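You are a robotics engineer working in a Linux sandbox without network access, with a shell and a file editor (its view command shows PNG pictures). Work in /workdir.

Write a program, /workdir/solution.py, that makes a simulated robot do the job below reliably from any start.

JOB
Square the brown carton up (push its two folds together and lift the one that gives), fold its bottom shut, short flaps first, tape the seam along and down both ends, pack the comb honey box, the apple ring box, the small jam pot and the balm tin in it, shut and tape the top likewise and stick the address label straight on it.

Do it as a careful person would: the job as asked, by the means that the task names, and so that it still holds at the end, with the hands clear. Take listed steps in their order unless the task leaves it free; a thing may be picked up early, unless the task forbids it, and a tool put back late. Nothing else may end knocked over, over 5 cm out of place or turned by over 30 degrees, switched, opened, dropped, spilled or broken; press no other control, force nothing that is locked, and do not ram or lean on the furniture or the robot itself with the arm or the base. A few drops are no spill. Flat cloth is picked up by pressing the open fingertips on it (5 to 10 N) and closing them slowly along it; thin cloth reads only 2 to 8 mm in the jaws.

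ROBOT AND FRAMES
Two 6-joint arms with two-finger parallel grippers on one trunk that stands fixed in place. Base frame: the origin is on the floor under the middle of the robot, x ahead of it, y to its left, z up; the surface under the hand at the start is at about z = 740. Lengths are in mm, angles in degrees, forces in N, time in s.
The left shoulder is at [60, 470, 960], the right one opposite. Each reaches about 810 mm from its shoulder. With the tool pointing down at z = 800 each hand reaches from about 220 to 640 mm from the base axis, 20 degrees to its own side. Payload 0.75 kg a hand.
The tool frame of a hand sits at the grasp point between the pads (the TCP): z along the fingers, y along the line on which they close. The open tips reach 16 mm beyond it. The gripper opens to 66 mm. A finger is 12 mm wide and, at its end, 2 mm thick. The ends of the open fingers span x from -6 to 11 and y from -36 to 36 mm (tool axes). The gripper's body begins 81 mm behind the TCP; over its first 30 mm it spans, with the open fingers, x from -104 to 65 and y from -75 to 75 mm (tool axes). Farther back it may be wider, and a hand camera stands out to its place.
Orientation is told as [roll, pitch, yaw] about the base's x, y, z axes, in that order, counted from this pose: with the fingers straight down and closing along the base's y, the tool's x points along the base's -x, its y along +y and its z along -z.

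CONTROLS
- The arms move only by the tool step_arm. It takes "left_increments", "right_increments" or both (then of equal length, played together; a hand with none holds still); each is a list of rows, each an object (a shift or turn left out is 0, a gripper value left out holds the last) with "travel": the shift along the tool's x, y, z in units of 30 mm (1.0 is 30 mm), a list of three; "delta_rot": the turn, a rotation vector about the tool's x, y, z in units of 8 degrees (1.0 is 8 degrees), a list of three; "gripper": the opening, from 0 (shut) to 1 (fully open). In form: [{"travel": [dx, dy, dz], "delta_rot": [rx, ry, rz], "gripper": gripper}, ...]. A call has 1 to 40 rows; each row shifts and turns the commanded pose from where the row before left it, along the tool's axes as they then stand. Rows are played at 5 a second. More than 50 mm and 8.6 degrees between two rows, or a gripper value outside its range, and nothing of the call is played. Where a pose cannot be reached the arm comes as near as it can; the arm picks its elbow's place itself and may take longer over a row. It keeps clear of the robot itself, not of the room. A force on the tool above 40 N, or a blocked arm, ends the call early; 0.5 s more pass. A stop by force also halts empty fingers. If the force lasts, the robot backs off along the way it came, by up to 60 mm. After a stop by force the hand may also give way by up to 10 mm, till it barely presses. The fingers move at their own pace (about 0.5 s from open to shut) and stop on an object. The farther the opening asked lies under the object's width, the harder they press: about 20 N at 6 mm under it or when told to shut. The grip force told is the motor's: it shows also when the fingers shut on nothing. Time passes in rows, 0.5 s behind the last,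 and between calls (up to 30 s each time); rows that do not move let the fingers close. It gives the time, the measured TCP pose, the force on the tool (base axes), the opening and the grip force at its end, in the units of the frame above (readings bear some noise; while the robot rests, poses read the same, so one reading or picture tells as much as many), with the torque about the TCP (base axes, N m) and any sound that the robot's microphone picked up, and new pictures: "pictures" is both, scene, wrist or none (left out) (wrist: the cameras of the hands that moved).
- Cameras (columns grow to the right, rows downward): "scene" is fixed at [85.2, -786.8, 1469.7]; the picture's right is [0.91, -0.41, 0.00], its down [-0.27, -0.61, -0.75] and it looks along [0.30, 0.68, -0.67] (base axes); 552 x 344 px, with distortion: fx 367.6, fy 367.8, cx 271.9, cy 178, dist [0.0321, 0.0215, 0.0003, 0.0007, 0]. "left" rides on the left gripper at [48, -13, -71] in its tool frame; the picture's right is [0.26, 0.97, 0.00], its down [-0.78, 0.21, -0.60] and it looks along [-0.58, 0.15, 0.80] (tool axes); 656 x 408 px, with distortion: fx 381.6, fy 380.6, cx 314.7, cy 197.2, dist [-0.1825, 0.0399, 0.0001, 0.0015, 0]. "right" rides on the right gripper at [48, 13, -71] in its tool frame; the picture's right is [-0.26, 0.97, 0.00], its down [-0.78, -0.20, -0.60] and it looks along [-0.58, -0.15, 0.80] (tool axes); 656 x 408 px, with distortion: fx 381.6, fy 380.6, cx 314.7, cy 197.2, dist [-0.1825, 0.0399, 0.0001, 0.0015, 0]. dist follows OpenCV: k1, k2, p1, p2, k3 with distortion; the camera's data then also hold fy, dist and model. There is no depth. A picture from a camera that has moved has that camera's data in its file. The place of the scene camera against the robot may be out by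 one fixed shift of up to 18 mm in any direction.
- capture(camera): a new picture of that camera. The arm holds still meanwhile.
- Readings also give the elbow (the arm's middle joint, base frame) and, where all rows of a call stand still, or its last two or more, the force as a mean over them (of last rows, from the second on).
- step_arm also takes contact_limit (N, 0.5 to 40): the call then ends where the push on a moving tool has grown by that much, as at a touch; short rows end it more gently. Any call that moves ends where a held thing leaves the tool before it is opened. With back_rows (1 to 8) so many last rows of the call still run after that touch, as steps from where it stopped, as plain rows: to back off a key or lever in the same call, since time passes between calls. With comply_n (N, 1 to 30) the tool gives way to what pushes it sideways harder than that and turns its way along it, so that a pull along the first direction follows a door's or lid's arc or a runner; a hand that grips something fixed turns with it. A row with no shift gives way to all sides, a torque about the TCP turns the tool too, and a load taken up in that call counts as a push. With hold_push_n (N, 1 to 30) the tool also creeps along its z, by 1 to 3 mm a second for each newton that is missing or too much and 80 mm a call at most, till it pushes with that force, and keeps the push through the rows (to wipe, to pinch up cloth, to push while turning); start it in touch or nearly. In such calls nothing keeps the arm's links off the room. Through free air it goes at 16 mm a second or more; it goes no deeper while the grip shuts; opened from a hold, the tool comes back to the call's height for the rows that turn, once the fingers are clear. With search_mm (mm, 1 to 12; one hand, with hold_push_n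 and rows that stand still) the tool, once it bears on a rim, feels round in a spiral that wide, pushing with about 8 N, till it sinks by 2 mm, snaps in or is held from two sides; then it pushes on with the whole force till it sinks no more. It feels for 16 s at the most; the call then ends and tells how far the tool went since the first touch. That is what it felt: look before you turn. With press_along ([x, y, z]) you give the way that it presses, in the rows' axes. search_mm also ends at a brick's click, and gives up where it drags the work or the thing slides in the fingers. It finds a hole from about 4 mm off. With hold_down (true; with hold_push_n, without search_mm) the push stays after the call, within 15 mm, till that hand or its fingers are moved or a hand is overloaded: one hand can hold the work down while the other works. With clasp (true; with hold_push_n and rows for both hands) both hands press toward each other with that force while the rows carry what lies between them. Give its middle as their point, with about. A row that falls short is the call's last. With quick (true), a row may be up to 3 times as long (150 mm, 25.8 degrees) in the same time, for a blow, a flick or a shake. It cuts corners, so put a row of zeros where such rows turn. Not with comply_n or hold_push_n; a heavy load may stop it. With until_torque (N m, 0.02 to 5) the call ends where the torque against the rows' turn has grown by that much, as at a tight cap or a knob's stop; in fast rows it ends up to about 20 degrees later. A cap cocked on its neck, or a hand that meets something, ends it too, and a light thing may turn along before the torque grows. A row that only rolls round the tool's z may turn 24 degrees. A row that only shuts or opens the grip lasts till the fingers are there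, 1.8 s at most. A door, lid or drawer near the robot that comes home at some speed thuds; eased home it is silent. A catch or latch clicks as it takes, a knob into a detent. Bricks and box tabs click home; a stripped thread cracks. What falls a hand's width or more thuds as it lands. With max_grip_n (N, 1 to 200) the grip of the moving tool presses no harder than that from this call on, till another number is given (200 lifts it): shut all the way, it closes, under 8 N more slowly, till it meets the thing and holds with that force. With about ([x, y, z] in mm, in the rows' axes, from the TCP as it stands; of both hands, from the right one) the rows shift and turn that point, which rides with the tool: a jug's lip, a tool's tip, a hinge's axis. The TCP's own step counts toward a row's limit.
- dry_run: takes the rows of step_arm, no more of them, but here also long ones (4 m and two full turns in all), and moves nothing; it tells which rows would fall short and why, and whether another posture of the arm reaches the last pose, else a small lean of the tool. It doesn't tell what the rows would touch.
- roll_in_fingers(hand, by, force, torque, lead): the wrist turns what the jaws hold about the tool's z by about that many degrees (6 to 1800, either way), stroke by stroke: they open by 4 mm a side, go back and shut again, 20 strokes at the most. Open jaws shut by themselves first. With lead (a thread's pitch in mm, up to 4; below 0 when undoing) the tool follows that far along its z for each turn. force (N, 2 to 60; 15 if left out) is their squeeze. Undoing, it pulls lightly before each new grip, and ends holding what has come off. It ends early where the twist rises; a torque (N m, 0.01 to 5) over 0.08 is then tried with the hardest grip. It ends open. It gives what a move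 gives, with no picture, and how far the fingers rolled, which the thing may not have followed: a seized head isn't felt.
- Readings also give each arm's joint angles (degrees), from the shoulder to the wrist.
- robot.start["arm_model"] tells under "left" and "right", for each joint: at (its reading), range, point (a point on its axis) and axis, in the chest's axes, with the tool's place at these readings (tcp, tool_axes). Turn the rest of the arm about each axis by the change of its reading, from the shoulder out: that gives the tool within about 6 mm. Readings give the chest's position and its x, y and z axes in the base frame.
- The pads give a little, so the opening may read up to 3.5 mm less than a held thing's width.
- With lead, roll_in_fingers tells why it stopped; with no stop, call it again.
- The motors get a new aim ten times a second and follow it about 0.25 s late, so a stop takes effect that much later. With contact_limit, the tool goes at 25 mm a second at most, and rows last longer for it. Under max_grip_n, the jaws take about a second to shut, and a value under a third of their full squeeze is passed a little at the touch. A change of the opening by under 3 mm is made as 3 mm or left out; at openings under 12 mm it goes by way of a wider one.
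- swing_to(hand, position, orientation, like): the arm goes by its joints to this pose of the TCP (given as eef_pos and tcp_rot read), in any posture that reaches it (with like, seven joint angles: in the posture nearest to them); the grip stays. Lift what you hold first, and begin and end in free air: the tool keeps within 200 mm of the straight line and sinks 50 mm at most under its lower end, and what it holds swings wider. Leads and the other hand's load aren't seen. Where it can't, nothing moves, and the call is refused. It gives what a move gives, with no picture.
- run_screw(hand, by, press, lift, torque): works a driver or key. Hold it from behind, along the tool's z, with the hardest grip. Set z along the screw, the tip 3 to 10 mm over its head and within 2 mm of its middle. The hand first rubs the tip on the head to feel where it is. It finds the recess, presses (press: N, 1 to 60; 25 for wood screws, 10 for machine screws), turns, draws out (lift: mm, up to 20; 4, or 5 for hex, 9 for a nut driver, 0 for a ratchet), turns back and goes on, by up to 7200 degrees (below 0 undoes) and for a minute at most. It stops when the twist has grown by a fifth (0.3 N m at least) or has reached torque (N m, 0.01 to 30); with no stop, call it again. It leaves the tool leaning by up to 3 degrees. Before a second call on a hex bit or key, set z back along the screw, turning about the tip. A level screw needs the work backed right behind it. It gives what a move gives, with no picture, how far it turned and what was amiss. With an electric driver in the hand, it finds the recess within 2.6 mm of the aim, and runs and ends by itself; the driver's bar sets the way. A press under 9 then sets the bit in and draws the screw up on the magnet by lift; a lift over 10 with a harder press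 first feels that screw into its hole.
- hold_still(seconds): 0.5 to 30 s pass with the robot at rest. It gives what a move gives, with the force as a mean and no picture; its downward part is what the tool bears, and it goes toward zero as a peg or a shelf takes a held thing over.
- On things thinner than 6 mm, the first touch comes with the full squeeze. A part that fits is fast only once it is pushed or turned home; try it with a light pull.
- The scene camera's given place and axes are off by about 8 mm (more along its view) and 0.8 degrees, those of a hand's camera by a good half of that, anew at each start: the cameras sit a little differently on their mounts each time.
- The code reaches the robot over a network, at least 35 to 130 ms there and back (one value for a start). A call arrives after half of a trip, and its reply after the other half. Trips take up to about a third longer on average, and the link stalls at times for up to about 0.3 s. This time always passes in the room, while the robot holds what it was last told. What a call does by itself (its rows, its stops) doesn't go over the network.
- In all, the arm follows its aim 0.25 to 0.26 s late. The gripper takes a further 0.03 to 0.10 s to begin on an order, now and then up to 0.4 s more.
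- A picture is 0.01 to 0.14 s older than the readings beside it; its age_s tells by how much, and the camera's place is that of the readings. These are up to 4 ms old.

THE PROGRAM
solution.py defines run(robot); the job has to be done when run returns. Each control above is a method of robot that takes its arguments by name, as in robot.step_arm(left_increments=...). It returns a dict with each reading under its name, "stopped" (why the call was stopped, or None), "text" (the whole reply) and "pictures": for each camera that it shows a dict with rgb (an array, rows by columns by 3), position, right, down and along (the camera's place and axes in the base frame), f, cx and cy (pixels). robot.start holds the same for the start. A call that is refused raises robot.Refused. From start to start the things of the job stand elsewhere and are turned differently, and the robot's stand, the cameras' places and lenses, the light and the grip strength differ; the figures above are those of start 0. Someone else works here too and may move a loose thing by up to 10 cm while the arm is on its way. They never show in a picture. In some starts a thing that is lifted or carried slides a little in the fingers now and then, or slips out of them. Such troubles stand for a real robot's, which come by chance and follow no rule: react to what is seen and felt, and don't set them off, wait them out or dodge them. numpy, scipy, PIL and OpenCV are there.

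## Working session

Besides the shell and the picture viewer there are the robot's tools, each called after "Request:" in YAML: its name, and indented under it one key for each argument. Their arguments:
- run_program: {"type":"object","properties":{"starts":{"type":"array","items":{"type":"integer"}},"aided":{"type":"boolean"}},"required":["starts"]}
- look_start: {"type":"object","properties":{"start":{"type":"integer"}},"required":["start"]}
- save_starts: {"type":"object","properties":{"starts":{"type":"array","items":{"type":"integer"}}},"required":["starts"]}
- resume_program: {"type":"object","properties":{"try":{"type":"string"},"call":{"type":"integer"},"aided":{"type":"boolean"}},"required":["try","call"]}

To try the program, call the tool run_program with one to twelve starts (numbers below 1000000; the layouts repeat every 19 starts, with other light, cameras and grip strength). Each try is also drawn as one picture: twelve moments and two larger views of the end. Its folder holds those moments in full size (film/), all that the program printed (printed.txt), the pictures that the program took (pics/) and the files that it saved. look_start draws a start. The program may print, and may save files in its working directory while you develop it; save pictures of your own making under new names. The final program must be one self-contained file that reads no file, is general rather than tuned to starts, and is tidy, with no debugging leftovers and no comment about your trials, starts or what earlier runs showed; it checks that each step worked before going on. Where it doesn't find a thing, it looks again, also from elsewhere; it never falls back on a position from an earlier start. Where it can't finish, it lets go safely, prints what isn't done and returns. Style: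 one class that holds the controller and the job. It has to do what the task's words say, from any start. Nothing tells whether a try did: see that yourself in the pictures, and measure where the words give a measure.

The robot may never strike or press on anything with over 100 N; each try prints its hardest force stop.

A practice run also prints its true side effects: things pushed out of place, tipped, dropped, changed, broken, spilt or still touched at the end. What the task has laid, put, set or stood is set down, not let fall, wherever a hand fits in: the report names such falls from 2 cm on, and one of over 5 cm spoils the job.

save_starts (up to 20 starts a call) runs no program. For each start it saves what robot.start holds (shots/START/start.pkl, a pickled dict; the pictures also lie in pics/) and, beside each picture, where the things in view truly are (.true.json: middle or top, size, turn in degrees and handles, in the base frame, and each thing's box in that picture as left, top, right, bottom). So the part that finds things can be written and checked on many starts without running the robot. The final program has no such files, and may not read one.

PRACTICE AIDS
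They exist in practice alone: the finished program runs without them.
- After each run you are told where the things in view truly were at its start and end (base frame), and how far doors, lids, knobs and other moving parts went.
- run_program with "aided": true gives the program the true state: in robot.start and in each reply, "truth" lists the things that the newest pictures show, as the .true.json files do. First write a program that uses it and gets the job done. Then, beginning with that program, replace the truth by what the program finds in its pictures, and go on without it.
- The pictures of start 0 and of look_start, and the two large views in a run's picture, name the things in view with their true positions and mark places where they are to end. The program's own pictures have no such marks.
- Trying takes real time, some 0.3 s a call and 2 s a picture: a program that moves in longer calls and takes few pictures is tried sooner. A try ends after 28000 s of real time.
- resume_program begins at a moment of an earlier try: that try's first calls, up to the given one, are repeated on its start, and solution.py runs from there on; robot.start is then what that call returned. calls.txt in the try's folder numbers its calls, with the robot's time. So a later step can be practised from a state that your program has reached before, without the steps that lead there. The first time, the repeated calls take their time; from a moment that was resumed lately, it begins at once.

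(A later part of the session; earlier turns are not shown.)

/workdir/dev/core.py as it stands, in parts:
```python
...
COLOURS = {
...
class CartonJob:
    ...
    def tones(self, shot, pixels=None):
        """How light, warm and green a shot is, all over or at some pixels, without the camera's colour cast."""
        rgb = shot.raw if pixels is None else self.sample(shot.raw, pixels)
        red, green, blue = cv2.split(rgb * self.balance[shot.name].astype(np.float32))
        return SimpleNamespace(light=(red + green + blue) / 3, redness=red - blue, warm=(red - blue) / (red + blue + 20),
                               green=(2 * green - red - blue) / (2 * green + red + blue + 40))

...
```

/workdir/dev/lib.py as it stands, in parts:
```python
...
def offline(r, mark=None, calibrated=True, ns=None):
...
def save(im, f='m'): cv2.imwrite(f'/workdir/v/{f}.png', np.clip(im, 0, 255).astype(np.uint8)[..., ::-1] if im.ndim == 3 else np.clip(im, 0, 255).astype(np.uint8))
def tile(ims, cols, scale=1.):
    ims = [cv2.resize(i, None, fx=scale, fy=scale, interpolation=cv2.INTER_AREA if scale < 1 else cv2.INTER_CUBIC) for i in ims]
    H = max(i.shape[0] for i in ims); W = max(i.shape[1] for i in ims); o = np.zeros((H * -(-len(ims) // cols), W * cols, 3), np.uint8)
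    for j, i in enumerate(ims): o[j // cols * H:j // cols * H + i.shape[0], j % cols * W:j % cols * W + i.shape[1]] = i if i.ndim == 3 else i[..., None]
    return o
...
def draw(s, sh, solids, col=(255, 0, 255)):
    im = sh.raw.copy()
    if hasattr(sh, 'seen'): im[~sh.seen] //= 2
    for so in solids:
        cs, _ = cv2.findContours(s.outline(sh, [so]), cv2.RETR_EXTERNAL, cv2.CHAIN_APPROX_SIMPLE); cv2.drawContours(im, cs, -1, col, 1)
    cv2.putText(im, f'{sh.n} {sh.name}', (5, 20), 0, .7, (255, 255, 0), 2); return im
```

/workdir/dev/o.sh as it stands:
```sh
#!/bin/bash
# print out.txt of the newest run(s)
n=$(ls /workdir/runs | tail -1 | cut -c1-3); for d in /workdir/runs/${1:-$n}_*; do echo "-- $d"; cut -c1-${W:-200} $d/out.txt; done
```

```bash
cd /workdir/dev; W=135 ./o.sh | grep -v "^  File\|^    "
```

```text
-- /workdir/runs/058_start11
flat [325.5 -118.5 -92.8] (1719, 2037)
== find_things #14 50s
  #16 find tape gun 0.52 [373 -511 -4] err [-3 0 2]
== lay_gun_ready #24 89s
  felt, span, span [2 409 396] F [1 7 11] [0 -8 -4]
#42 carton [340 -219] y-89 sq67 214/296 216/298 70/342
== open_up #42 139s
#55 carton [390 -229] y-69 sq105 186/219
#58 carton [365 -186] y-69 sq93 191/222
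#61 carton [368 -188] y-69 sq86 190/224
#67 carton [371 -195] y-69 sq83 258/297
== square_carton #67 204s
== crease_short_flaps #72 223s
#75 carton [370 -195] y-69 sq89 280/334 [-1 48 -1 47] true[-2 48 -2 46 1 0 0 0]
  shut_flaps room 5 [-27, 0]
== shut_flaps #96 280s
#98 carton [367 -196] y-70 sq89 144/262
  #100 find tape gun 0.46 [438 -569 -159] err [58 40 5]
== take_gun #102 297s
  #104 find tape gun 0.46 [437 -570 -159] err [57 39 5]
== take_gun2 #106 310s
  #108 find tape gun 0.46 [437 -569 -159] err [57 40 5]
== take_gun2 #110 323s
  #112 find tape gun 0.45 [427 -622 109] err [47 -13 -87]
== take_gun2 #114 335s
Traceback (most recent call last):
RuntimeError: take gun keeps failing

-- /workdir/runs/058_start16
flat [312.2 -171.1 -65.2] (1658, 2220)
  #14 find tape gun 0.93 [485 -606 13] err [-5 -0 -1]
== find_things #14 50s
== lay_gun_ready #14 50s
  open_carton room 1 [0, 15, 160, 30, 180]
  open_carton room 1 [0, 15, 160, 30, 180]
  felt, span, span [0 425 422] F [-2 2 8] [17 -10 -1]
#34 carton [348 -245] y-64 sq3 107/317 284/341 282/341
  open_carton room 1 [0, 15, 160, 30, 180]
  open_carton room 1 [-1.5, 15, 160, 30, 180]
  felt, span, span [0 425 421] F [1 -1 7] [16 -12 -3]
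#54 carton [349 -243] y-64 sq3 108/314 278/343 277/339
  open_carton room 1 [0, 15, 160, 30, 180]
  open_carton room 1 [0, 15, 160, 30, 180]
  felt, span, span [0 426 422] F [-1 0 8] [14 -11 -3]
#72 carton [349 -240] y-63 sq4 103/316 281/341 279/340
  open_carton room -0 [0, 15, 160, 15, 180]
  open_carton room -0 [1.5, 15, 160, 15, 180]
  felt, span, span [0 425 422] F [-0 -2 6] [16 -12 -1]
#91 carton [348 -237] y-64 sq2 97/306 283/343 278/343
  open_carton room -0 [0, 15, 160, 15, 180]
  open_carton room -0 [-3, 15, 160, 15, 180]
  felt, span, span [0 425 423] F [-1 1 8] [16 -12 -2]
#111 carton [347 -233] y-64 sq3 99/315 272/340 270/333
  open_carton room -3 [0, 15, 160, 0, 180]
  open_carton room -3 [3, 15, 160, 0, 180]
  felt, span, span [0 420 404] F [3 -8 1] [9 2 -3]
#130 carton [345 -235] y-66 sq2 92/301 291/343 294/344
Traceback (most recent call last):
RuntimeError: the carton does not open

-- /workdir/runs/058_start7
flat [471.9 -139.9 -97.8] (1583, 2016)
== find_things #14 50s
  #16 find tape gun 0.54 [532 -511 2] err [-0 -0 2]
== lay_gun_ready #25 90s
#34 carton [405 -221] y-101 sq2 285/296
  felt, span, span [3 410 399] F [2 4 6] [-1 -6 -6]
#53 carton [410 -241] y-99 sq51 214/248 216/247 87/339
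== open_up #53 172s
#66 carton [380 -203] y-69 sq94 169/226 err[2 3 -5 0 0] [-3 -5 -5 10] true[0 0 0 1 1 0 0 0]
ked('lay_gun_ready', 'open_up', 'crease_short_flaps', 'shut_flaps', 'take_gun', 'start_tape', 'lay_down', 'take_label'); steps(s); s.pa
RuntimeError: the right arm cannot reach [434 -114 1055]

-- /workdir/runs/058_start8
flat [367.9 -169.4 -70.8] (1576, 2242)
== find_things #14 49s
== lay_gun_ready #27 91s
  open_carton room -2 [0, 0, 20, 0, 0]
#37 carton [361 -264] y-72 sq2 298/355
  felt, span, span [3 402 386] F [2 0 1] [9 -2 -4]
#56 carton [362 -267] y-72 sq2 106/296 266/324 263/323
#64 carton [346 -284] y-72 sq2 274/342
  felt, span, span [2 404 387] F [5 -10 3] [7 -2 -4]
#84 carton [335 -289] y-76 sq3 118/288 261/314 261/315
  felt, span, span [2 401 384] F [6 -10 2] [8 -0 -4]
#104 carton [336 -292] y-77 sq3 78/293 265/322 261/322
  felt, span, span [2 399 385] F [5 -8 0] [7 -1 -5]
#121 carton [336 -295] y-77 sq3 119/288 264/320 264/322
  felt, span, span [2 408 393] F [0 3 6] [6 -8 -2]
#141 carton [336 -300] y-79 sq62 203/273 203/271 67/325
== open_up #141 412s
#154 carton [385 -219] y-69 sq100 131/181
#157 carton [370 -185] y-69 sq82 133/199
#160 carton [368 -189] y-68 sq80 116/174
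#166 carton [372 -198] y-69 sq77 237/283
== square_carton #166 478s
== crease_short_flaps #171 497s
#174 carton [373 -200] y-72 sq88 252/324 [0 49 -2 49] true[-2 48 -2 49 1 0 0 0]
  shut_flaps room 6 [-27, 0]
== shut_flaps #195 554s
#197 carton [367 -199] y-73 sq89 222/267
  #199 find tape gun 0.49 [521 -552 -114] err [42 57 51]
== take_gun #201 573s
  #203 find tape gun 0.50 [534 -622 106] err [55 -13 -89]
== take_gun2 #205 587s
  #207 find tape gun 0.50 [534 -622 106] err [55 -13 -89]
== take_gun2 #209 601s
  #211 find tape gun 0.50 [534 -622 107] err [55 -13 -88]
== take_gun2 #213 615s
Traceback (most recent call last):
RuntimeError: take gun keeps failing
```

```bash
cd /workdir/dev; rm -f ../v/m.png; python3 - <<'E'
from lib import *
ims=[]
for r,ns in (('058_start11',[16,100]),('058_start8',[199])):
    s,shots,D=offline(r,'lay_gun_ready',ns=ns)
    for sh in shots:
        im=draw(s,sh,s.things['tape gun'] if sh.n>20 else []); ims.append(im)
        if sh.n==100:
            t=s.tones(sh); ims.append(np.dstack([COLOURS[c](t)*255 for c in ('red','orange','table')]).astype(np.uint8))
save(tile(ims,2,.6))
E
```

```text
(no output)
```

View /workdir/v/m.png

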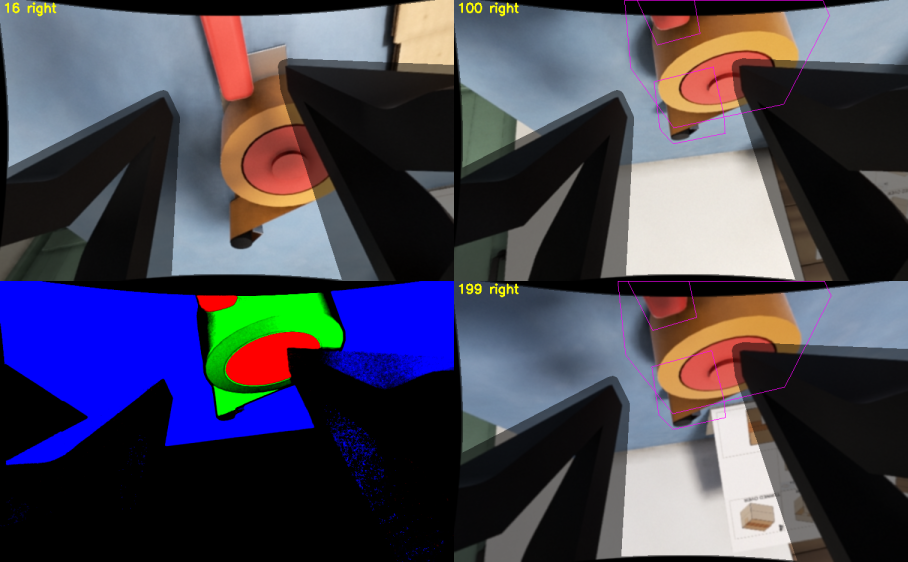

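```bash
cd /workdir; wc -l src/*.py; cat src/a_head.py src/b_motion.py
```

```text
  202 src/a_head.py
  172 src/b_motion.py
   94 src/c_camera.py
  201 src/d_fit.py
  170 src/e_room.py
  215 src/e_survey.py
   82 src/f_open.py
   83 src/g_stand.py
   60 src/h_flaps.py
  129 src/i_tape.py
   59 src/j_turn.py
  167 src/k_pack.py
   40 src/l_label.py
   56 src/m_job.py
    4 src/z_tail.py
 1734 total
"""Square a carton up, tape its bottom, pack it, tape its top and label it.

Lengths are in mm and angles in degrees. Poses are true poses in the base frame: the errors of the joint
readings and of the camera mounts are measured on the flat carton first and taken out from then on.
"""
import copy
import itertools
import re
from types import SimpleNamespace

import cv2
import numpy as np
from scipy.spatial.transform import Rotation

HANDS = ('left', 'right')
X, Y, Z = np.eye(3)
TABLE = 740.
OPEN = 66.
WORK_PLACE, WORK_YAW = (375., -203.), -69.
LYING_PLACES, LYING_YAW = ((405., -213.), (405., -240.), (380., -250.), (425., -240.)), -80.
LENGTH, WIDTH, FLAP, CARD = 240., 170., 85., 4.
JOINT_RANGE = np.array([[-175, 175], [-104, 70], [2, 178], [-175, 175], [-105, 126], [-175, 175]])
SURVEY = {
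    'left': [(39, 21, 55, 11, 113, 28), (40, 10, 89, 18, 94, 23), (23, 47, 66, 79, 89, 50), (35, -7, 129, 95, 52, 33),
             (71, 18, 94, -15, 22, 146), (69, 22, 78, -18, 66, -21), (48, 15, 94, 5, 30, -105), (29, 33, 78, 45, 59, -151),
             (43, 19, 68, 37, 85, 87), (23, 22, 63, 34, 79, 83), (9, 11, 77, 29, 82, 82), (16, -12, 104, 32, 88, 82)],
    'right': [(24, 7, 76, 13, 113, 12), (-5, 3, 92, -11, 105, -19), (-50, 8, 128, 55, 96, 49), (13, 24, 88, 33, 80, 124),
              (40, -3, 106, 2, 91, 9), (-2, 26, 86, 25, 103, -68), (27, 2, 111, 5, 55, -143), (-42, -12, 138, 32, 73, -136),
              (-46, -6, 97, 22, 108, 44), (-38, 22, 60, 26, 112, 44), (-10, 18, 66, 27, 113, 41), (16, 31, 39, 16, 107, 32)]}
REST = {'left': (45, -5, 90, 0, 80, 0), 'right': (20, -12, 92, 0, 85, 0)}
JOINT_WEIGHT = np.array([1, 1, .8, .4, .5, .25])
GRIPPER_BALLS = [(0, -54, -94, 25), (0, 54, -94, 25), (0, 0, -105, 34), (40, 0, -95, 28), (-80, 0, -106, 29),
                 (-42, 0, -118, 26), (0, 0, -150, 38), (0, 0, -200, 42)]
TOOL_DOWN = np.diag([-1., 1., -1.])
TOOL_IN_WRIST = np.array([[0, 0, 1.], [0, 1, 0], [-1, 0, 0]])
GOODS = {'comb honey box': (85, 56, 30), 'apple ring box': (88, 52, 36), 'small jam pot': (48, 48, 39), 'balm tin': (54, 54, 26)}
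LABEL, LABEL_TOP = (114., 76.), 815.
COLOURS = {
    'white': lambda tone: ramp(np.abs(tone.warm + .01), .11, .06) * ramp(np.abs(tone.green), .06, .03) * ramp(tone.light, 140, 180),
    'grey': lambda tone: ramp(np.abs(tone.warm + .04), .13, .08) * ramp(tone.light, 165, 130),
    'tinted': lambda tone: 1 - COLOURS['white'](tone),
    'yellow': lambda tone: ramp(tone.warm, .04, .12) * ramp(tone.green, .02, .045),
    'green': lambda tone: ramp(tone.green, .04, .09) * ramp(tone.warm, .2, .12),
    'blue': lambda tone: ramp(tone.warm, -.16, -.24),
    'red': lambda tone: ramp(tone.green, -.06, -.14),
    'orange': lambda tone: ramp(tone.warm, .3, .4) * ramp(tone.green, -.1, -.05),
    'table': lambda tone: ramp(tone.warm, -.04, -.09) * ramp(tone.warm, -.28, -.22) * ramp(np.abs(tone.green), .06, .03)}
NEAR_AREA, FAR_AREA = ((480, -200), (300, 680)), ((660, -200), (180, 400))
PATTERNS = {
    'comb honey box': ([(30, 'white', (0, 0, 26, 17), None), (30, 'yellow', (0, 0, 42.5, 28), (0, 0, 27, 18)),
                        (30, 'table', (0, 0, 58, 44), (0, 0, 43, 29))], (0, 180), NEAR_AREA),
    'apple ring box': ([(36, 'white', (0, 0, 29, 17), None), (36, 'green', (0, 0, 44, 26), (0, 0, 30, 18)),
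                        (36, 'table', (0, 0, 60, 42), (0, 0, 45, 27))], (0, 180), NEAR_AREA),
    'small jam pot': ([(39, 'white', (0, 0, 19, 12), None), (39, 'yellow', (0, 0, 24, 24, 24), (0, 0, 19, 13)),
                       (39, 'table', (0, 0, 40, 40, 40), (0, 0, 25, 25, 25))], (0, 180), NEAR_AREA),
    'balm tin': ([(26, 'white', (0, 0, 20, 13), None), (26, 'blue', (0, 0, 27, 27, 27), (0, 0, 21, 14)),
                  (26, 'table', (0, 0, 43, 43, 43), (0, 0, 28, 28, 28))], (0, 180), NEAR_AREA),
    'tape gun': ([(58, 'red', (37, 10, 37, 37, 37), None), (54, 'orange', (37, 10, 55, 55, 55), (37, 10, 39, 39, 39)),
                  (44, 'red', (-92, -17, 61, 13), None), (40, 'table', (-102, -17, 66, 30), (-92, -17, 62, 14))], (-180, 180), NEAR_AREA),
    'label feeder': ([(75, 'white', (0, 0, 57, 38), None), (75, 'grey', (26, 0, 52, 56), (0, 0, 58, 39)),
                      (75, 'tinted', (0, 0, 65, 46), (0, 0, 57, 38))], (-88, 90), NEAR_AREA),
    'leaflet': ([(12, 'white', (16, 0, 16, 205), None), (12, 'table', (-16, 0, 16, 205), None),
                 (12, 'table', (5, 0, 20, 245), (5, 0, 21, 213))], (-56, 60), FAR_AREA)}
ROLLER = np.array([141.5, -50.5, 0])
GUN_BALLS = [(38, 33, 0, 38), (14, 12, 0, 38), (62, 12, 0, 38), (38, -18, 0, 38), (92, -22, 0, 35), (120, -38, 0, 32), (141, -50, 0, 28),
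             (-70, -17, 0, 20), (-105, -17, 0, 20), (-140, -17, 0, 20)]
GUN_GRIP = np.array([-51.5, -17, -5]), TOOL_DOWN @ Rotation.from_euler('y', -36, degrees=True).as_matrix()


def vec(*values):
    return np.array(values, float)


def unit(v):
    return np.asarray(v, float) / np.linalg.norm(v)


def cos(degrees):
    return np.cos(np.radians(degrees))


def sin(degrees):
    return np.sin(np.radians(degrees))


def turn(axis, degrees):
    """Rotation matrix about a unit axis."""
    return cv2.Rodrigues(np.asarray(axis, float) * np.radians(degrees))[0]


def turn_vector(rotation):
    return np.degrees(Rotation.from_matrix(rotation).as_rotvec())


def frame(z, x=None, y=None):
    """Axes with the given z and an x or y as near to the given one as can be."""
    z = unit(z)
    y = unit(np.cross(z, np.cross(y, z) if x is None else x))
    return np.column_stack([np.cross(y, z), y, z])


def wrap(degrees, period=360.):
    return (degrees + period / 2) % period - period / 2


def shoulder(hand):
    return vec(60, 470 if hand == 'left' else -470, 960)


def elbow(hand, q):
    return shoulder(hand) + turn(Z, q[0] * (-1 if hand == 'left' else 1)) @ turn(Y, q[1]) @ vec(59.5, 0, 300)


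def forward(hand, q):
    """Tool position and axes for six joint angles."""
    side = -1 if hand == 'left' else 1
    lower = turn(Z, side * q[0]) @ turn(Y, q[1] + q[2] - 90)
    wrist = lower @ turn(X, side * q[3]) @ turn(Y, q[4]) @ turn(X, side * q[5])
    return elbow(hand, q) + 300 * lower[:, 0] + 200 * wrist[:, 0], wrist @ TOOL_IN_WRIST


def inverse(hand, position, axes, like=None):
    """Joint angles for a tool pose, in the posture nearest to like; None beyond reach."""
    side = -1 if hand == 'left' else 1
    wrist = position - 200 * axes[:, 2] - shoulder(hand)
    out, span, upper = np.hypot(*wrist[:2]), np.linalg.norm(wrist), np.hypot(59.5, 300)
    if span > upper + 299:
        return None
    heading = np.degrees(np.arctan2(wrist[1], wrist[0]))
    lean = np.arctan2(out, wrist[2]) - np.arccos((upper ** 2 + span ** 2 - 300 ** 2) / (2 * upper * span))
    dip = np.degrees(np.arctan2(upper * np.cos(lean) - wrist[2], out - upper * np.sin(lean)))
    lift = np.degrees(lean - np.arctan2(59.5, 300))
    m = (turn(Z, heading) @ turn(Y, dip)).T @ axes @ TOOL_IN_WRIST.T
    roll, bend, spin = np.degrees([np.arctan2(m[1, 0], -m[2, 0]), np.arccos(np.clip(m[0, 0], -1, 1)),
                                   np.arctan2(m[0, 1], m[0, 2])])
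    arm = side * heading, lift, dip + 90 - lift
    postures = [vec(*arm, side * roll, bend, side * spin),
                vec(*arm, wrap(side * roll + 180), -bend, wrap(side * spin + 180))]
    return postures[0] if like is None else min(postures, key=lambda q: np.abs(q - like).sum())


def joint_margin(q):
    return -np.inf if q is None else np.minimum(q - JOINT_RANGE[:, 0], JOINT_RANGE[:, 1] - q).min()


def ramp(value, none, full):
    """From 0 to 1 as the value goes from none to full."""
    return np.clip((value - none) / (full - none), 0, 1)


def beyond(points, x, y, half_length, half_width, rounding=0.):
    """How far points lie outside a flat box with round corners; below zero inside it."""
    over = np.abs(points - (x, y)) - (half_length - rounding, half_width - rounding)
    return np.linalg.norm(np.maximum(over, 0), axis=-1) + np.minimum(over.max(axis=-1), 0) - rounding


def block(xs, ys, zs):
    """The corners of a box."""
    return np.array([(x, y, z) for x in xs for y in ys for z in zs], float)


def blend(first, second, share):
    """Axes that lie part of the way between two others."""
    return first @ turn(turn_vector(first.T @ second), share)


def pointing(heading, pitch, roll=0.):
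    """Tool axes that point along a heading and dip by pitch; without roll the jaws lie level and the camera hangs below."""
    return turn(Z, heading) @ turn(Y, pitch) @ TOOL_IN_WRIST @ turn(Z, roll)


def ski(point, normal, heading, opening, overlap):
    """The pose that lays the fingers' flat side on a point, facing against normal, with the ends overlap past it."""
    along = turn(Z, heading) @ X
    axes = frame(along - Z * (along @ normal) / normal[2], x=-normal) @ turn(Y, 11.5)
    return tip(point, axes, opening, (8 + .2 * overlap, 0, 17 - overlap))


def tip(point, axes, opening=None, at=(3, 0, 17)):
    """The pose that puts a spot of the tool, by default the fingers' ends, at a point."""
    return point - axes @ vec(*at), axes, opening


class CartonJob:
    """The controller of both arms and the job that they do."""

    def __init__(self, robot):
        self.robot = robot
        self.reading = dict(robot.start)
        self.offset = {hand: np.zeros(6) for hand in HANDS}
        self.mount_error = {name: np.zeros(6) for name in HANDS + ('scene',)}
        self.balance = {name: np.ones(3) for name in self.mount_error}
        self.stand = self.boxes([block((-300, 150), (-620, 620), (700, 805)), block((-160, -40), (-60, 60), (800, 1800))])
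        self.load = {hand: [] for hand in HANDS}
        self.mount, self.things, self.places = {}, {}, {}
        self.carton = self.table = self.gun_home = self.label_grip = self.in_hand = self.rehearsal = None
        self.aim, self.goal, self.drift, self.trim = {}, {}, {}, {}
        for hand in HANDS:
            self.restart_aim(hand)
            position, axes = self.read_pose(hand)
            picture = robot.start['pictures'][hand]
            self.mount[hand] = axes.T @ (picture['position'] - position), axes.T @ self.picture_axes(picture)

    # ---------------------------------------------------------------- moving the arms

    def read_pose(self, hand):
        axes = Rotation.from_euler('xyz', self.reading[hand + '_tcp_rot'], degrees=True).as_matrix() @ TOOL_DOWN
        return vec(*self.reading[hand + '_eef_pos']), axes

    def read_joints(self, hand):
        rounded = vec(*self.reading[hand + '_joint angles'])[[0, 1, 3, 4, 5, 6]]
        fine = inverse(hand, *self.read_pose(hand), rounded)
        return rounded if fine is None or np.abs(fine - rounded).max() > .2 else (fine + rounded) / 2

    def pose(self, hand):
        """Where the tool truly is."""
        return forward(hand, self.read_joints(hand) + self.offset[hand])

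    def goal_pose(self, hand):
        return forward(hand, self.goal[hand] + self.offset[hand])

    def force(self, hand):
        return vec(*self.reading[hand + '_ft_force'])

    def opening(self, hand):
        return self.reading[hand + '_grip_width']

    def restart_aim(self, hand):
        """The robot's commanded pose is the measured one, as it is after a stop."""
        self.aim[hand] = self.read_pose(hand)
        self.goal[hand] = self.read_joints(hand)
        self.drift[hand] = np.zeros(6)
        self.trim[hand] = np.zeros(6)

    def anchor(self, hand):
        """Tell the arm to stay where it is."""
        self.restart_aim(hand)
        self.command(hand, *forward(hand, self.goal[hand] + self.lead(hand, self.goal[hand], 0)))

    def command(self, hand, position, axes):
        """Give an arm its commanded pose as an absolute one, so that it is known again after a stop."""
        angles = Rotation.from_matrix(axes @ TOOL_DOWN).as_euler('xyz', degrees=True)
        try:
            self.reading.update(self.robot.swing_to(hand=hand, position=position.tolist(), orientation=angles.tolist(),
                                                    like=self.reading[hand + '_joint angles']))
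            self.aim[hand] = position, axes
        except self.robot.Refused:
            self.restart_aim(hand)

    def lead(self, hand, q, drift):
        """How far the command has to be ahead of the joints to make up for their sag and friction."""
        position, axes = forward(hand, q)
        reach = np.hypot(*(position - 130 * axes[:, 2] - shoulder(hand))[:2])
        ahead = vec(.17, .2 + .0019 * reach, .42, .28, .26, .25) * drift - vec(0, .0026 * reach, .55, -.1, -.1, 0)
        if hand == 'right' and self.in_hand:
            weight = (30 * X - self.in_hand[0]) @ self.in_hand[1]
            heights = [(p + r @ weight)[2] for p, r in (forward(hand, q + nudge) for nudge in np.eye(6))]
            ahead += vec(0, .06, .05, .27, .2, .2) * (heights - (position + axes @ weight)[2])
        return ahead

    def play(self, tracks, pictures='none', **options):
        """Play rows of (joint goal, opening) for one or both hands, leading sag and friction. True if not stopped."""
        if self.rehearsal:
            return self.rehearse_rows(tracks)
        aims = {hand: [] for hand in tracks}
        for hand, track in tracks.items():
            goal, drift, trim = self.goal[hand], self.drift[hand], self.trim[hand]
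            for q, opening in track:
                drift = np.clip(drift + (q - goal) / .25, -1, 1)
                trim = trim * np.exp(-np.abs(q - goal).max() / 25)
                goal = q
                aims[hand].append((*forward(hand, q + trim + self.lead(hand, q, drift)), opening, (goal, drift, trim)))
        rows = []
        last = {hand: self.aim[hand] for hand in tracks}
        for step in zip(*aims.values()):
            step = dict(zip(aims, step))
            shift = {hand: step[hand][0] - last[hand][0] for hand in step}
            swing = {hand: turn_vector(last[hand][1].T @ step[hand][1]) for hand in step}
            parts = int(max(max(np.linalg.norm(shift[hand]) / 49, np.linalg.norm(swing[hand]) / 8.5) for hand in step)) + 1
            for _ in range(parts):
                rows.append({})
                for hand, (_, _, opening, state) in step.items():
                    position, axes = last[hand]
                    row = {'travel': (axes.T @ shift[hand] / parts / 30).tolist(), 'delta_rot': (swing[hand] / parts / 8).tolist()}
                    if opening is not None:
                        row['gripper'] = float(opening / OPEN)
                    last[hand] = position + shift[hand] / parts, axes @ turn(swing[hand], 1 / parts)
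                    rows[-1][hand] = row, last[hand], state
        while rows:
            increments = {hand + '_increments': [row[hand][0] for row in rows[:40]] for hand in tracks}
            self.reading.update(self.robot.step_arm(pictures='none' if rows[40:] else pictures, **increments, **options))
            slipped = re.search(r'row (\d+).*held thing', self.reading['stopped'] or '')
            if not slipped and (self.reading['stopped'] or 'out of reach' in self.reading['text']):
                for hand in HANDS if self.reading['stopped'] else tracks:
                    self.anchor(hand)
                return False
            played = max(1, min(int(slipped[1]) if slipped else 40, len(rows)))
            for hand in tracks:
                _, self.aim[hand], (self.goal[hand], self.drift[hand], self.trim[hand]) = rows[played - 1][hand]
            for hand in HANDS if slipped else ():
                self.command(hand, *self.aim[hand])
            rows = rows[played:]
        return True

    def eased(self, hand, track, rest):
        """A track that slows down before its end and then rests."""
        before, (last, opening) = track[-2][0] if len(track) > 1 else self.goal[hand], track[-1]
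        return track[:-1] + [(before + share * (last - before), opening) for share in (.6, .88)] + track[-1:] * (1 + rest)

    def move(self, left=None, right=None, speed=150., spin=36., rest=0, **options):
        """Move in straight lines through waypoints (position, axes[, opening]); both hands keep in step."""
        ways = {hand: way if isinstance(way, list) else [way] for hand, way in zip(HANDS, (left, right)) if way is not None}
        tracks = {hand: [] for hand in ways}
        here = {hand: self.goal_pose(hand) for hand in ways}
        for index in range(max(map(len, ways.values()))):
            legs = {}
            for hand, way in ways.items():
                position, axes, opening = (*way[min(index, len(way) - 1)], None)[:3]
                position = here[hand][0] if position is None else position
                axes = here[hand][1] if axes is None else axes
                legs[hand] = position - here[hand][0], turn_vector(here[hand][1].T @ axes), opening
            count = int(5 * max(max(np.linalg.norm(shift) / speed, np.linalg.norm(swing) / spin)
                                for shift, swing, _ in legs.values()) - 1e-6) + 1
            for hand, (shift, swing, opening) in legs.items():
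                position, axes = here[hand]
                for share in np.arange(1, count + 1) / count:
                    here[hand] = position + share * shift, axes @ turn(swing, share)
                    before = (tracks[hand][-1][0] if tracks[hand] else self.goal[hand]) + self.offset[hand]
                    q = inverse(hand, *here[hand], before)
                    if joint_margin(q) < 0 or np.abs(q - before).max() > 70:
                        raise RuntimeError(f'the {hand} arm cannot reach {here[hand][0].round()}')
                    tracks[hand].append((q - self.offset[hand], opening))
        return self.play({hand: self.eased(hand, track, rest) for hand, track in tracks.items()}, **options)

    def move_both(self, pairs, **options):
        return self.move(*map(list, zip(*pairs)), **options)

    def shift(self, hand, by, opening=None, **options):
        return self.move(**{hand: (self.goal_pose(hand)[0] + by, None, opening)}, **options)

    def grip(self, hand, opening, **options):
        return self.play({hand: [(self.goal[hand], opening)] * 5}, **options)

    def move_joints(self, left=None, right=None, opening=None, rest=0, speed=220., **options):
        """Move by the joints through lists of true joint angles."""
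        ways = {hand: np.atleast_2d(way) - self.offset[hand] for hand, way in zip(HANDS, (left, right)) if way is not None}
        tracks = {hand: [] for hand in ways}
        here = {hand: self.goal[hand] for hand in ways}
        for index in range(max(map(len, ways.values()))):
            legs = {hand: way[min(index, len(way) - 1)] - here[hand] for hand, way in ways.items()}
            count = 1
            for hand, leg in legs.items():
                poses = [forward(hand, here[hand] + leg * share) for share in np.linspace(0, 1, 11)]
                for (p0, r0), (p1, r1) in zip(poses, poses[1:]):
                    count = max(count, int(50 * np.linalg.norm(p1 - p0) / speed) + 1,
                                int(50 * np.linalg.norm(turn_vector(r0.T @ r1)) / 40) + 1, int(np.abs(leg).max() / 14) + 1)
            for hand, leg in legs.items():
                tracks[hand] += [(here[hand] + leg * share, opening) for share in np.arange(1, count + 1) / count]
                here[hand] = here[hand] + leg
        return self.play({hand: self.eased(hand, track, rest) for hand, track in tracks.items()}, **options)

    def settle(self, *hands, tolerance=1.5):
        """Trim the commands till the tools rest within tolerance of their goals."""
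        for _ in range(3):
            off = [hand for hand in hands if np.linalg.norm(self.pose(hand)[0] - self.goal_pose(hand)[0]) > tolerance]
            if not off or self.rehearsal:
                return
            for hand in off:
                error = self.goal[hand] - self.read_joints(hand)
                error[np.abs(error) < vec(.08, .08, .1, .3, .3, .6)] = 0
                sliding = self.drift[hand] * np.sign(error) > .9
                self.trim[hand] = self.trim[hand] + .8 * error * sliding
                self.drift[hand] = np.where(error == 0, self.drift[hand], np.sign(error))
            self.play({hand: [(self.goal[hand], None)] * 3 for hand in off})
```

```bash
cd /workdir; cat src/e_room.py src/f_open.py
```

```text
    # ---------------------------------------------------------------- keeping clear of things

    def arm_balls(self, hand, q, opening):
        """Balls (x, y, z, radius) that cover an arm: its fingers (the first eight), the rest of it, and its load."""
        position, axes = forward(hand, q)
        balls = [(3, side * (opening / 2 + out), z, radius) for side in (-1, 1)
                 for out, z, radius in ((2, 11, 7), (5, -8, 12), (11, -32, 19), (12, -60, 22))]
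        balls = np.array(balls + GRIPPER_BALLS + self.load[hand], float)
        balls[:, :3] = position + balls[:, :3] @ axes.T
        forearm = np.linspace(position - 200 * axes[:, 2], elbow(hand, q), 6)[1:]
        return np.vstack([balls[:16], np.column_stack([forearm, np.full(5, 40.)]), balls[16:]])

    @staticmethod
    def boxes(solids):
        """Middles, axes and half sizes of boxes that are given by their corners."""
        solids = np.array(solids).reshape(-1, 8, 3)
        edges = (solids[:, [4, 2, 1]] - solids[:, :1]).transpose(0, 2, 1)
        sizes = np.linalg.norm(edges, axis=1)
        return solids.mean(axis=1), edges / sizes[:, None], sizes / 2

    @staticmethod
    def gap(balls, boxes):
        """The least distance between balls and boxes."""
        middles, axes, halves = boxes
        over = np.abs((balls[None, :, :3] - middles[:, None]) @ axes) - halves[:, None]
        return (np.linalg.norm(np.maximum(over, 0), axis=2) + np.minimum(over.max(axis=2), 0) - balls[:, 3]).min(initial=np.inf)

    def obstacles(self, *leave_out):
        return self.boxes([solid for name, solids in self.things.items() if name not in leave_out for solid in solids])

    def clearance(self, name):
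        """How far a thing is from the others."""
        own, others = self.things[name], [solid for other, solids in self.things.items() if other != name for solid in solids]
        return min(self.gap(np.pad(np.vstack(a), ((0, 0), (0, 1))), self.boxes(b)) for a, b in ((own, others), (others, own)))

    def room(self, q, balls, obstacles, other=None):
        """The least room, in mm or degrees, to the joints' ends, the robot's stand, the table, things and the other arm."""
        least = min(joint_margin(q) - 3, q[2] - 22, q[4] - 10, self.gap(balls, self.stand) - 38, self.gap(balls, obstacles),
                    (balls[8:21, 2] - balls[8:21, 3]).min() - TABLE - 5)
        if other is not None:
            apart = np.linalg.norm(balls[:, None, :3] - other[None, :, :3], axis=2) - balls[:, 3:] - other[:, 3]
            least = min(least, apart[:21, :21].min() - 20, apart.min() - 10)
        return least

    def leeway(self, left=None, right=None, touch=()):
        """The least room along poses (position, axes[, opening]). The fingers and their load may touch the named things."""
        ways = {hand: way if isinstance(way, list) else [way] for hand, way in zip(HANDS, (left, right)) if way is not None}
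        others, touched = self.obstacles(*touch), self.obstacles(*(set(self.things) - set(touch)))
        least, before = np.inf, {}
        for index in range(max(map(len, ways.values()))):
            other = None
            for hand, way in ways.items():
                position, axes, opening = (*way[min(index, len(way) - 1)], None)[:3]
                q = inverse(hand, position, axes)
                if q is None or np.abs(q - before.get(hand, q)).max() > 100:
                    return -1000. + index
                balls = self.arm_balls(hand, q, self.opening(hand) if opening is None else opening)
                least = min(least, self.room(q, balls, others, other), self.gap(balls[8:21], touched))
                before[hand], other = q, balls
        return least

    def rehearse_rows(self, tracks):
        """Follow rows in thought alone, and note the least room that each arm has on them."""
        obstacles, least = self.obstacles(*self.rehearsal.touch), dict.fromkeys(tracks, np.inf)
        for step in list(zip(*tracks.values()))[::-2][::-1]:
            for hand, (q, opening) in zip(tracks, step):
                self.goal[hand] = q
                self.reading[hand + '_grip_width'] = self.opening(hand) if opening is None else opening
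            joints = {hand: self.goal[hand] + self.offset[hand] for hand in HANDS}
            balls = {hand: self.arm_balls(hand, joints[hand], self.opening(hand)) for hand in HANDS}
            for hand in tracks:
                least[hand] = min(least[hand], self.room(joints[hand], balls[hand], obstacles, balls[HANDS[hand == 'left']]))
        self.rehearsal.rooms += least.values()
        return True

    def rehearse(self, action, style, touch):
        """Go through an action on a copy of the job that moves nothing. Gives how cramped it is and its least room."""
        twin = copy.copy(self)
        twin.goal, twin.things, twin.places, twin.load, twin.reading = map(dict, (self.goal, self.things, self.places, self.load, self.reading))
        twin.rehearsal = SimpleNamespace(touch=touch, rooms=[])
        try:
            getattr(twin, action.__name__)(*style)
        except RuntimeError:
            return 1e9 - len(twin.rehearsal.rooms), -np.inf
        return np.exp(-np.maximum(twin.rehearsal.rooms, -40) / 3).sum(), min(twin.rehearsal.rooms)

    def best_style(self, action, *choices, touch=('carton',)):
        """The values that leave an action the most room, one from each list of choices; earlier ones are preferred."""
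        known = {}

        def cost(picks):
            if picks not in known:
                known[picks] = self.rehearse(action, [row[pick] for row, pick in zip(choices, picks)], touch)
            return known[picks][0] + .02 * sum(picks)

        picks = (0,) * len(choices)
        for index in list(range(len(choices))) * 3:
            picks = min((picks[:index] + (pick,) + picks[index + 1:] for pick in range(len(choices[index]))), key=cost)
        return known[picks][1], [row[pick] for row, pick in zip(choices, picks)]

    def perform(self, action, *choices, **options):
        """Do an action in the style that leaves it the most room."""
        room, style = self.best_style(action, *choices, **options)
        if room < -8:
            raise RuntimeError('there is no room to ' + action.__name__.replace('_', ' '))
        return action(*style)

    def travel(self, hand, position, axes, opening=None, **options):
        """Take an arm through free air to a pose, by the shortest of many ways that keeps clear of everything."""
        start, goal = self.goal[hand] + self.offset[hand], inverse(hand, position, axes)
        if joint_margin(goal) < 0:
            raise RuntimeError(f'the {hand} arm cannot reach {position.round()}')
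        if self.rehearsal:
            return self.play({hand: [(goal - self.offset[hand], opening)]})
        width = max(self.opening(hand), opening or 0)
        partner = HANDS[hand == 'left']
        other = self.arm_balls(partner, self.goal[partner] + self.offset[partner], self.opening(partner))
        obstacles, legs = self.obstacles(), {}

        def room(q):
            balls = self.arm_balls(hand, q, width)
            return min(self.room(q, balls, obstacles, other), (balls[:, 2] - balls[:, 3]).min() - TABLE)

        def leg(a, b):
            key = a.tobytes(), b.tobytes()
            if key not in legs:
                steps = np.linspace(a, b, int(np.abs((b - a) * JOINT_WEIGHT).max() / 2.5) + 3)
                legs[key] = min(room(q) - min(12, ends + 1.5 * min(np.abs(q - start).max(), np.abs(q - goal).max())) for q in steps)
            return legs[key]

        def detours(q):
            place, turned = forward(hand, q)
            home = unit((shoulder(hand) - place) * (1, 1, 0))
            shifts = [Z * 50, Z * 120, Z * 190, -60 * turned[:, 2], Z * 90 - 70 * turned[:, 2], Z * 70 + home * 90, Z * 150 + home * 130]
            return [[]] + [[q] for q in (inverse(hand, place + shift, turned) for shift in shifts) if joint_margin(q) > 3]

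        ends = min(room(start), room(goal)) - 2
        ways = [[start, *first, *middle, *last, goal] for first in detours(start) for last in detours(goal)
                for middle in ([], [vec(*REST[hand])], [np.r_[REST[hand][:3], (start + goal)[3:] / 2]])]
        ways.sort(key=lambda way: np.abs(np.diff(way, axis=0) * JOINT_WEIGHT).sum() + 5 * len(way))
        for shortfall in (0, -6):
            for way in ways:
                if all(leg(a, b) >= shortfall for a, b in zip(way, way[1:])):
                    return self.move_joints(**{hand: way[1:]}, opening=opening, **options)
        raise RuntimeError(f'the {hand} arm finds no free way to {position.round()}')

    def drag(self, name, spot, shift):
        """Slide a thing over the table with the finger ends pressed on a spot of its top. False if no hand has room to."""
        def way(swing, tilt):
            axes = turn(Z, swing) @ frame(-Z, x=X) @ turn(Y, tilt)
            return [tip(spot + share * shift + up * Z, axes, 16) for share, up in ((0, 70), (0, 12), (0, -5), (1, -5), (1, 70))]

        own = self.things.pop(name)
        room, hand, poses = max(((min(15, self.leeway(**{hand: way(swing, tilt)})) - abs(tilt) / 3, hand, way(swing, tilt)) for hand in HANDS[::-1]
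                                 for swing in range(0, 360, 20) for tilt in (0, 9, -9)), key=lambda option: option[0])
        self.things[name] = own
        if room > 0:
            self.park(HANDS[hand == 'left'])
            self.travel(hand, *poses[0])
            self.move(**{hand: poses[1]}, rest=1)
            self.settle(hand)
            self.move(**{hand: poses[2:4]}, speed=35, rest=1)
            self.move(**{hand: poses[4]})
        return room > 0

    def park(self, *hands):
        for hand in hands:
            if np.abs(self.goal[hand] + self.offset[hand] - REST[hand]).max() > 3:
                self.travel(hand, *forward(hand, REST[hand]))

    # ---------------------------------------------------------------- opening the flat carton

    def open_carton(self, height, left_shift, left_spin, right_shift, right_spin):
        """Push the two folds together, the left one held down, and lift the right one over in an arc.

        The folds only give when the fingertips' edges bear on the creases themselves, so the table's height is felt first.
        """
        along, across = self.carton.axes.T[:2]
        (x, y, _), first = self.carton.middle - along * WIDTH / 2 * cos(self.carton.square), self.carton.square

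        def at(side, out, up, slant=1.):
            shift, spin = (left_shift, left_spin) if side > 0 else (right_shift, right_spin)
            back, skew = cos(spin) < 0, wrap(spin, 180)
            lean, opening = 5 + slant * (14.5 + 7 * back + abs(skew) / 4), 0 if skew else 30 - abs(shift) / 2
            axes = frame(along * side * sin(lean) - Z * cos(lean), x=along * side) @ turn(Z, spin)
            return tip(vec(x, y, TABLE + up) + out * along + shift * across, axes, opening, (8 - 10 * back, -2 * np.sign(sin(spin).round(3)), 17))

        def arc(angle, gap=0):
            early = max(0, 1 - angle / 60)
            return (at(1, 3 * early - 119 - gap, 0),
                    at(-1, 120 + WIDTH * cos(angle) - 11 * early + gap, WIDTH * sin(angle) + (felt + height + 5) * early - 4, early))

        def edge(hand):
            position, axes = self.pose(hand)
            return position + axes @ vec(8, 0, 17)

        for hand, pose in zip(HANDS, (at(1, -130, 90), at(-1, 302, 90))):
            self.travel(hand, *pose)
        if not self.rehearsal and self.carton_moved():
            return
        self.move(at(1, -130, 25), at(-1, 302, 25), rest=1)
        self.settle(*HANDS)
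        self.move(at(1, -127, 0), at(-1, 302, 0), speed=30, rest=2)
        felt = 3.3 if self.rehearsal else np.clip(edge('right')[2] - TABLE + .5, 0, 7)
        self.move(right=arc(first, 22)[1], speed=30, rest=1)
        self.settle('right', tolerance=.7)
        steady = self.move(*arc(first), speed=20, rest=1)
        span = np.linalg.norm(edge('right') - edge('left'))
        steady = steady and self.move_both([arc(first + angle) for angle in (4, 10, 16, 23, 30)], speed=25, rest=1)
        self.probe(felt, span, np.linalg.norm(edge('right') - edge('left')))
        if self.rehearsal or steady and span - np.linalg.norm(edge('right') - edge('left')) > 6:
            self.move_both([arc(angle) for angle in (45, 60, 75, 90, 100) if angle > first + 35], speed=40, rest=3)
        else:
            self.move_both([arc(first + 15, 4)] * steady + [arc(first, 6), arc(first, 14)], speed=40)
        self.move((self.goal_pose('left')[0] + 30 * Z - 22 * along, None), (self.goal_pose('right')[0] + 50 * Z + 15 * along, None), speed=40)
        self.move((self.goal_pose('left')[0] + 130 * Z - 40 * along, None), (self.goal_pose('right')[0] + 60 * Z + 30 * along, None))
        if not self.rehearsal:
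            shapes = [self.lying(x, y, self.carton_yaw(), square) for square in (65, 30, 2)]
            self.note_carton(shapes[0])
            self.locate(*HANDS, or_else=shapes[1:])

    def probe(self, *a):
        pass

    def make_room_to_open(self):
        """Slide the flat carton to where both hands get at its folds well."""
        old, least = self.carton, min(8, self.clearance('carton') - 1)

        def rating(shift):
            for share in (.3, .65, 1):
                self.note_carton(self.shape(old.middle + share * shift, old.axes, old.square, old.flaps))
                if self.clearance('carton') < least or self.on_table(self.carton.middle) < 70:
                    return -np.inf
            room = max(self.rehearse(self.open_carton, (0, *style, 0, 0), ['carton'])[1] for style in ((0, 0), (-30, 20), (30, 180)))
            return min(room, 14) - np.linalg.norm(shift) / 30

        shift = max((vec(x, y, 0) for x in range(-120, 121, 30) for y in range(-120, 121, 30)), key=rating)
        self.note_carton(old)
        if shift.any() and self.drag('carton', old.middle - 10 * old.axes[:, 0] + 7.5 * Z, shift):
            self.note_carton(self.changed(middle=old.middle + shift))
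            self.locate(*HANDS)

    def open_up(self):
        styles = ((0, 15, -15, 30, -30), (0, 20, -20, 35, -35, 180, 200, 160)) * 2
        for height in (0, -1.5, 0, 1.5, -3, 3):
            if self.carton.square < 10 and self.best_style(self.open_carton, [0], *styles)[0] < 8:
                self.make_room_to_open()
            self.perform(self.open_carton, [height], *styles)
            if self.carton.square > 48:
                return
        raise RuntimeError('the carton does not open')
```

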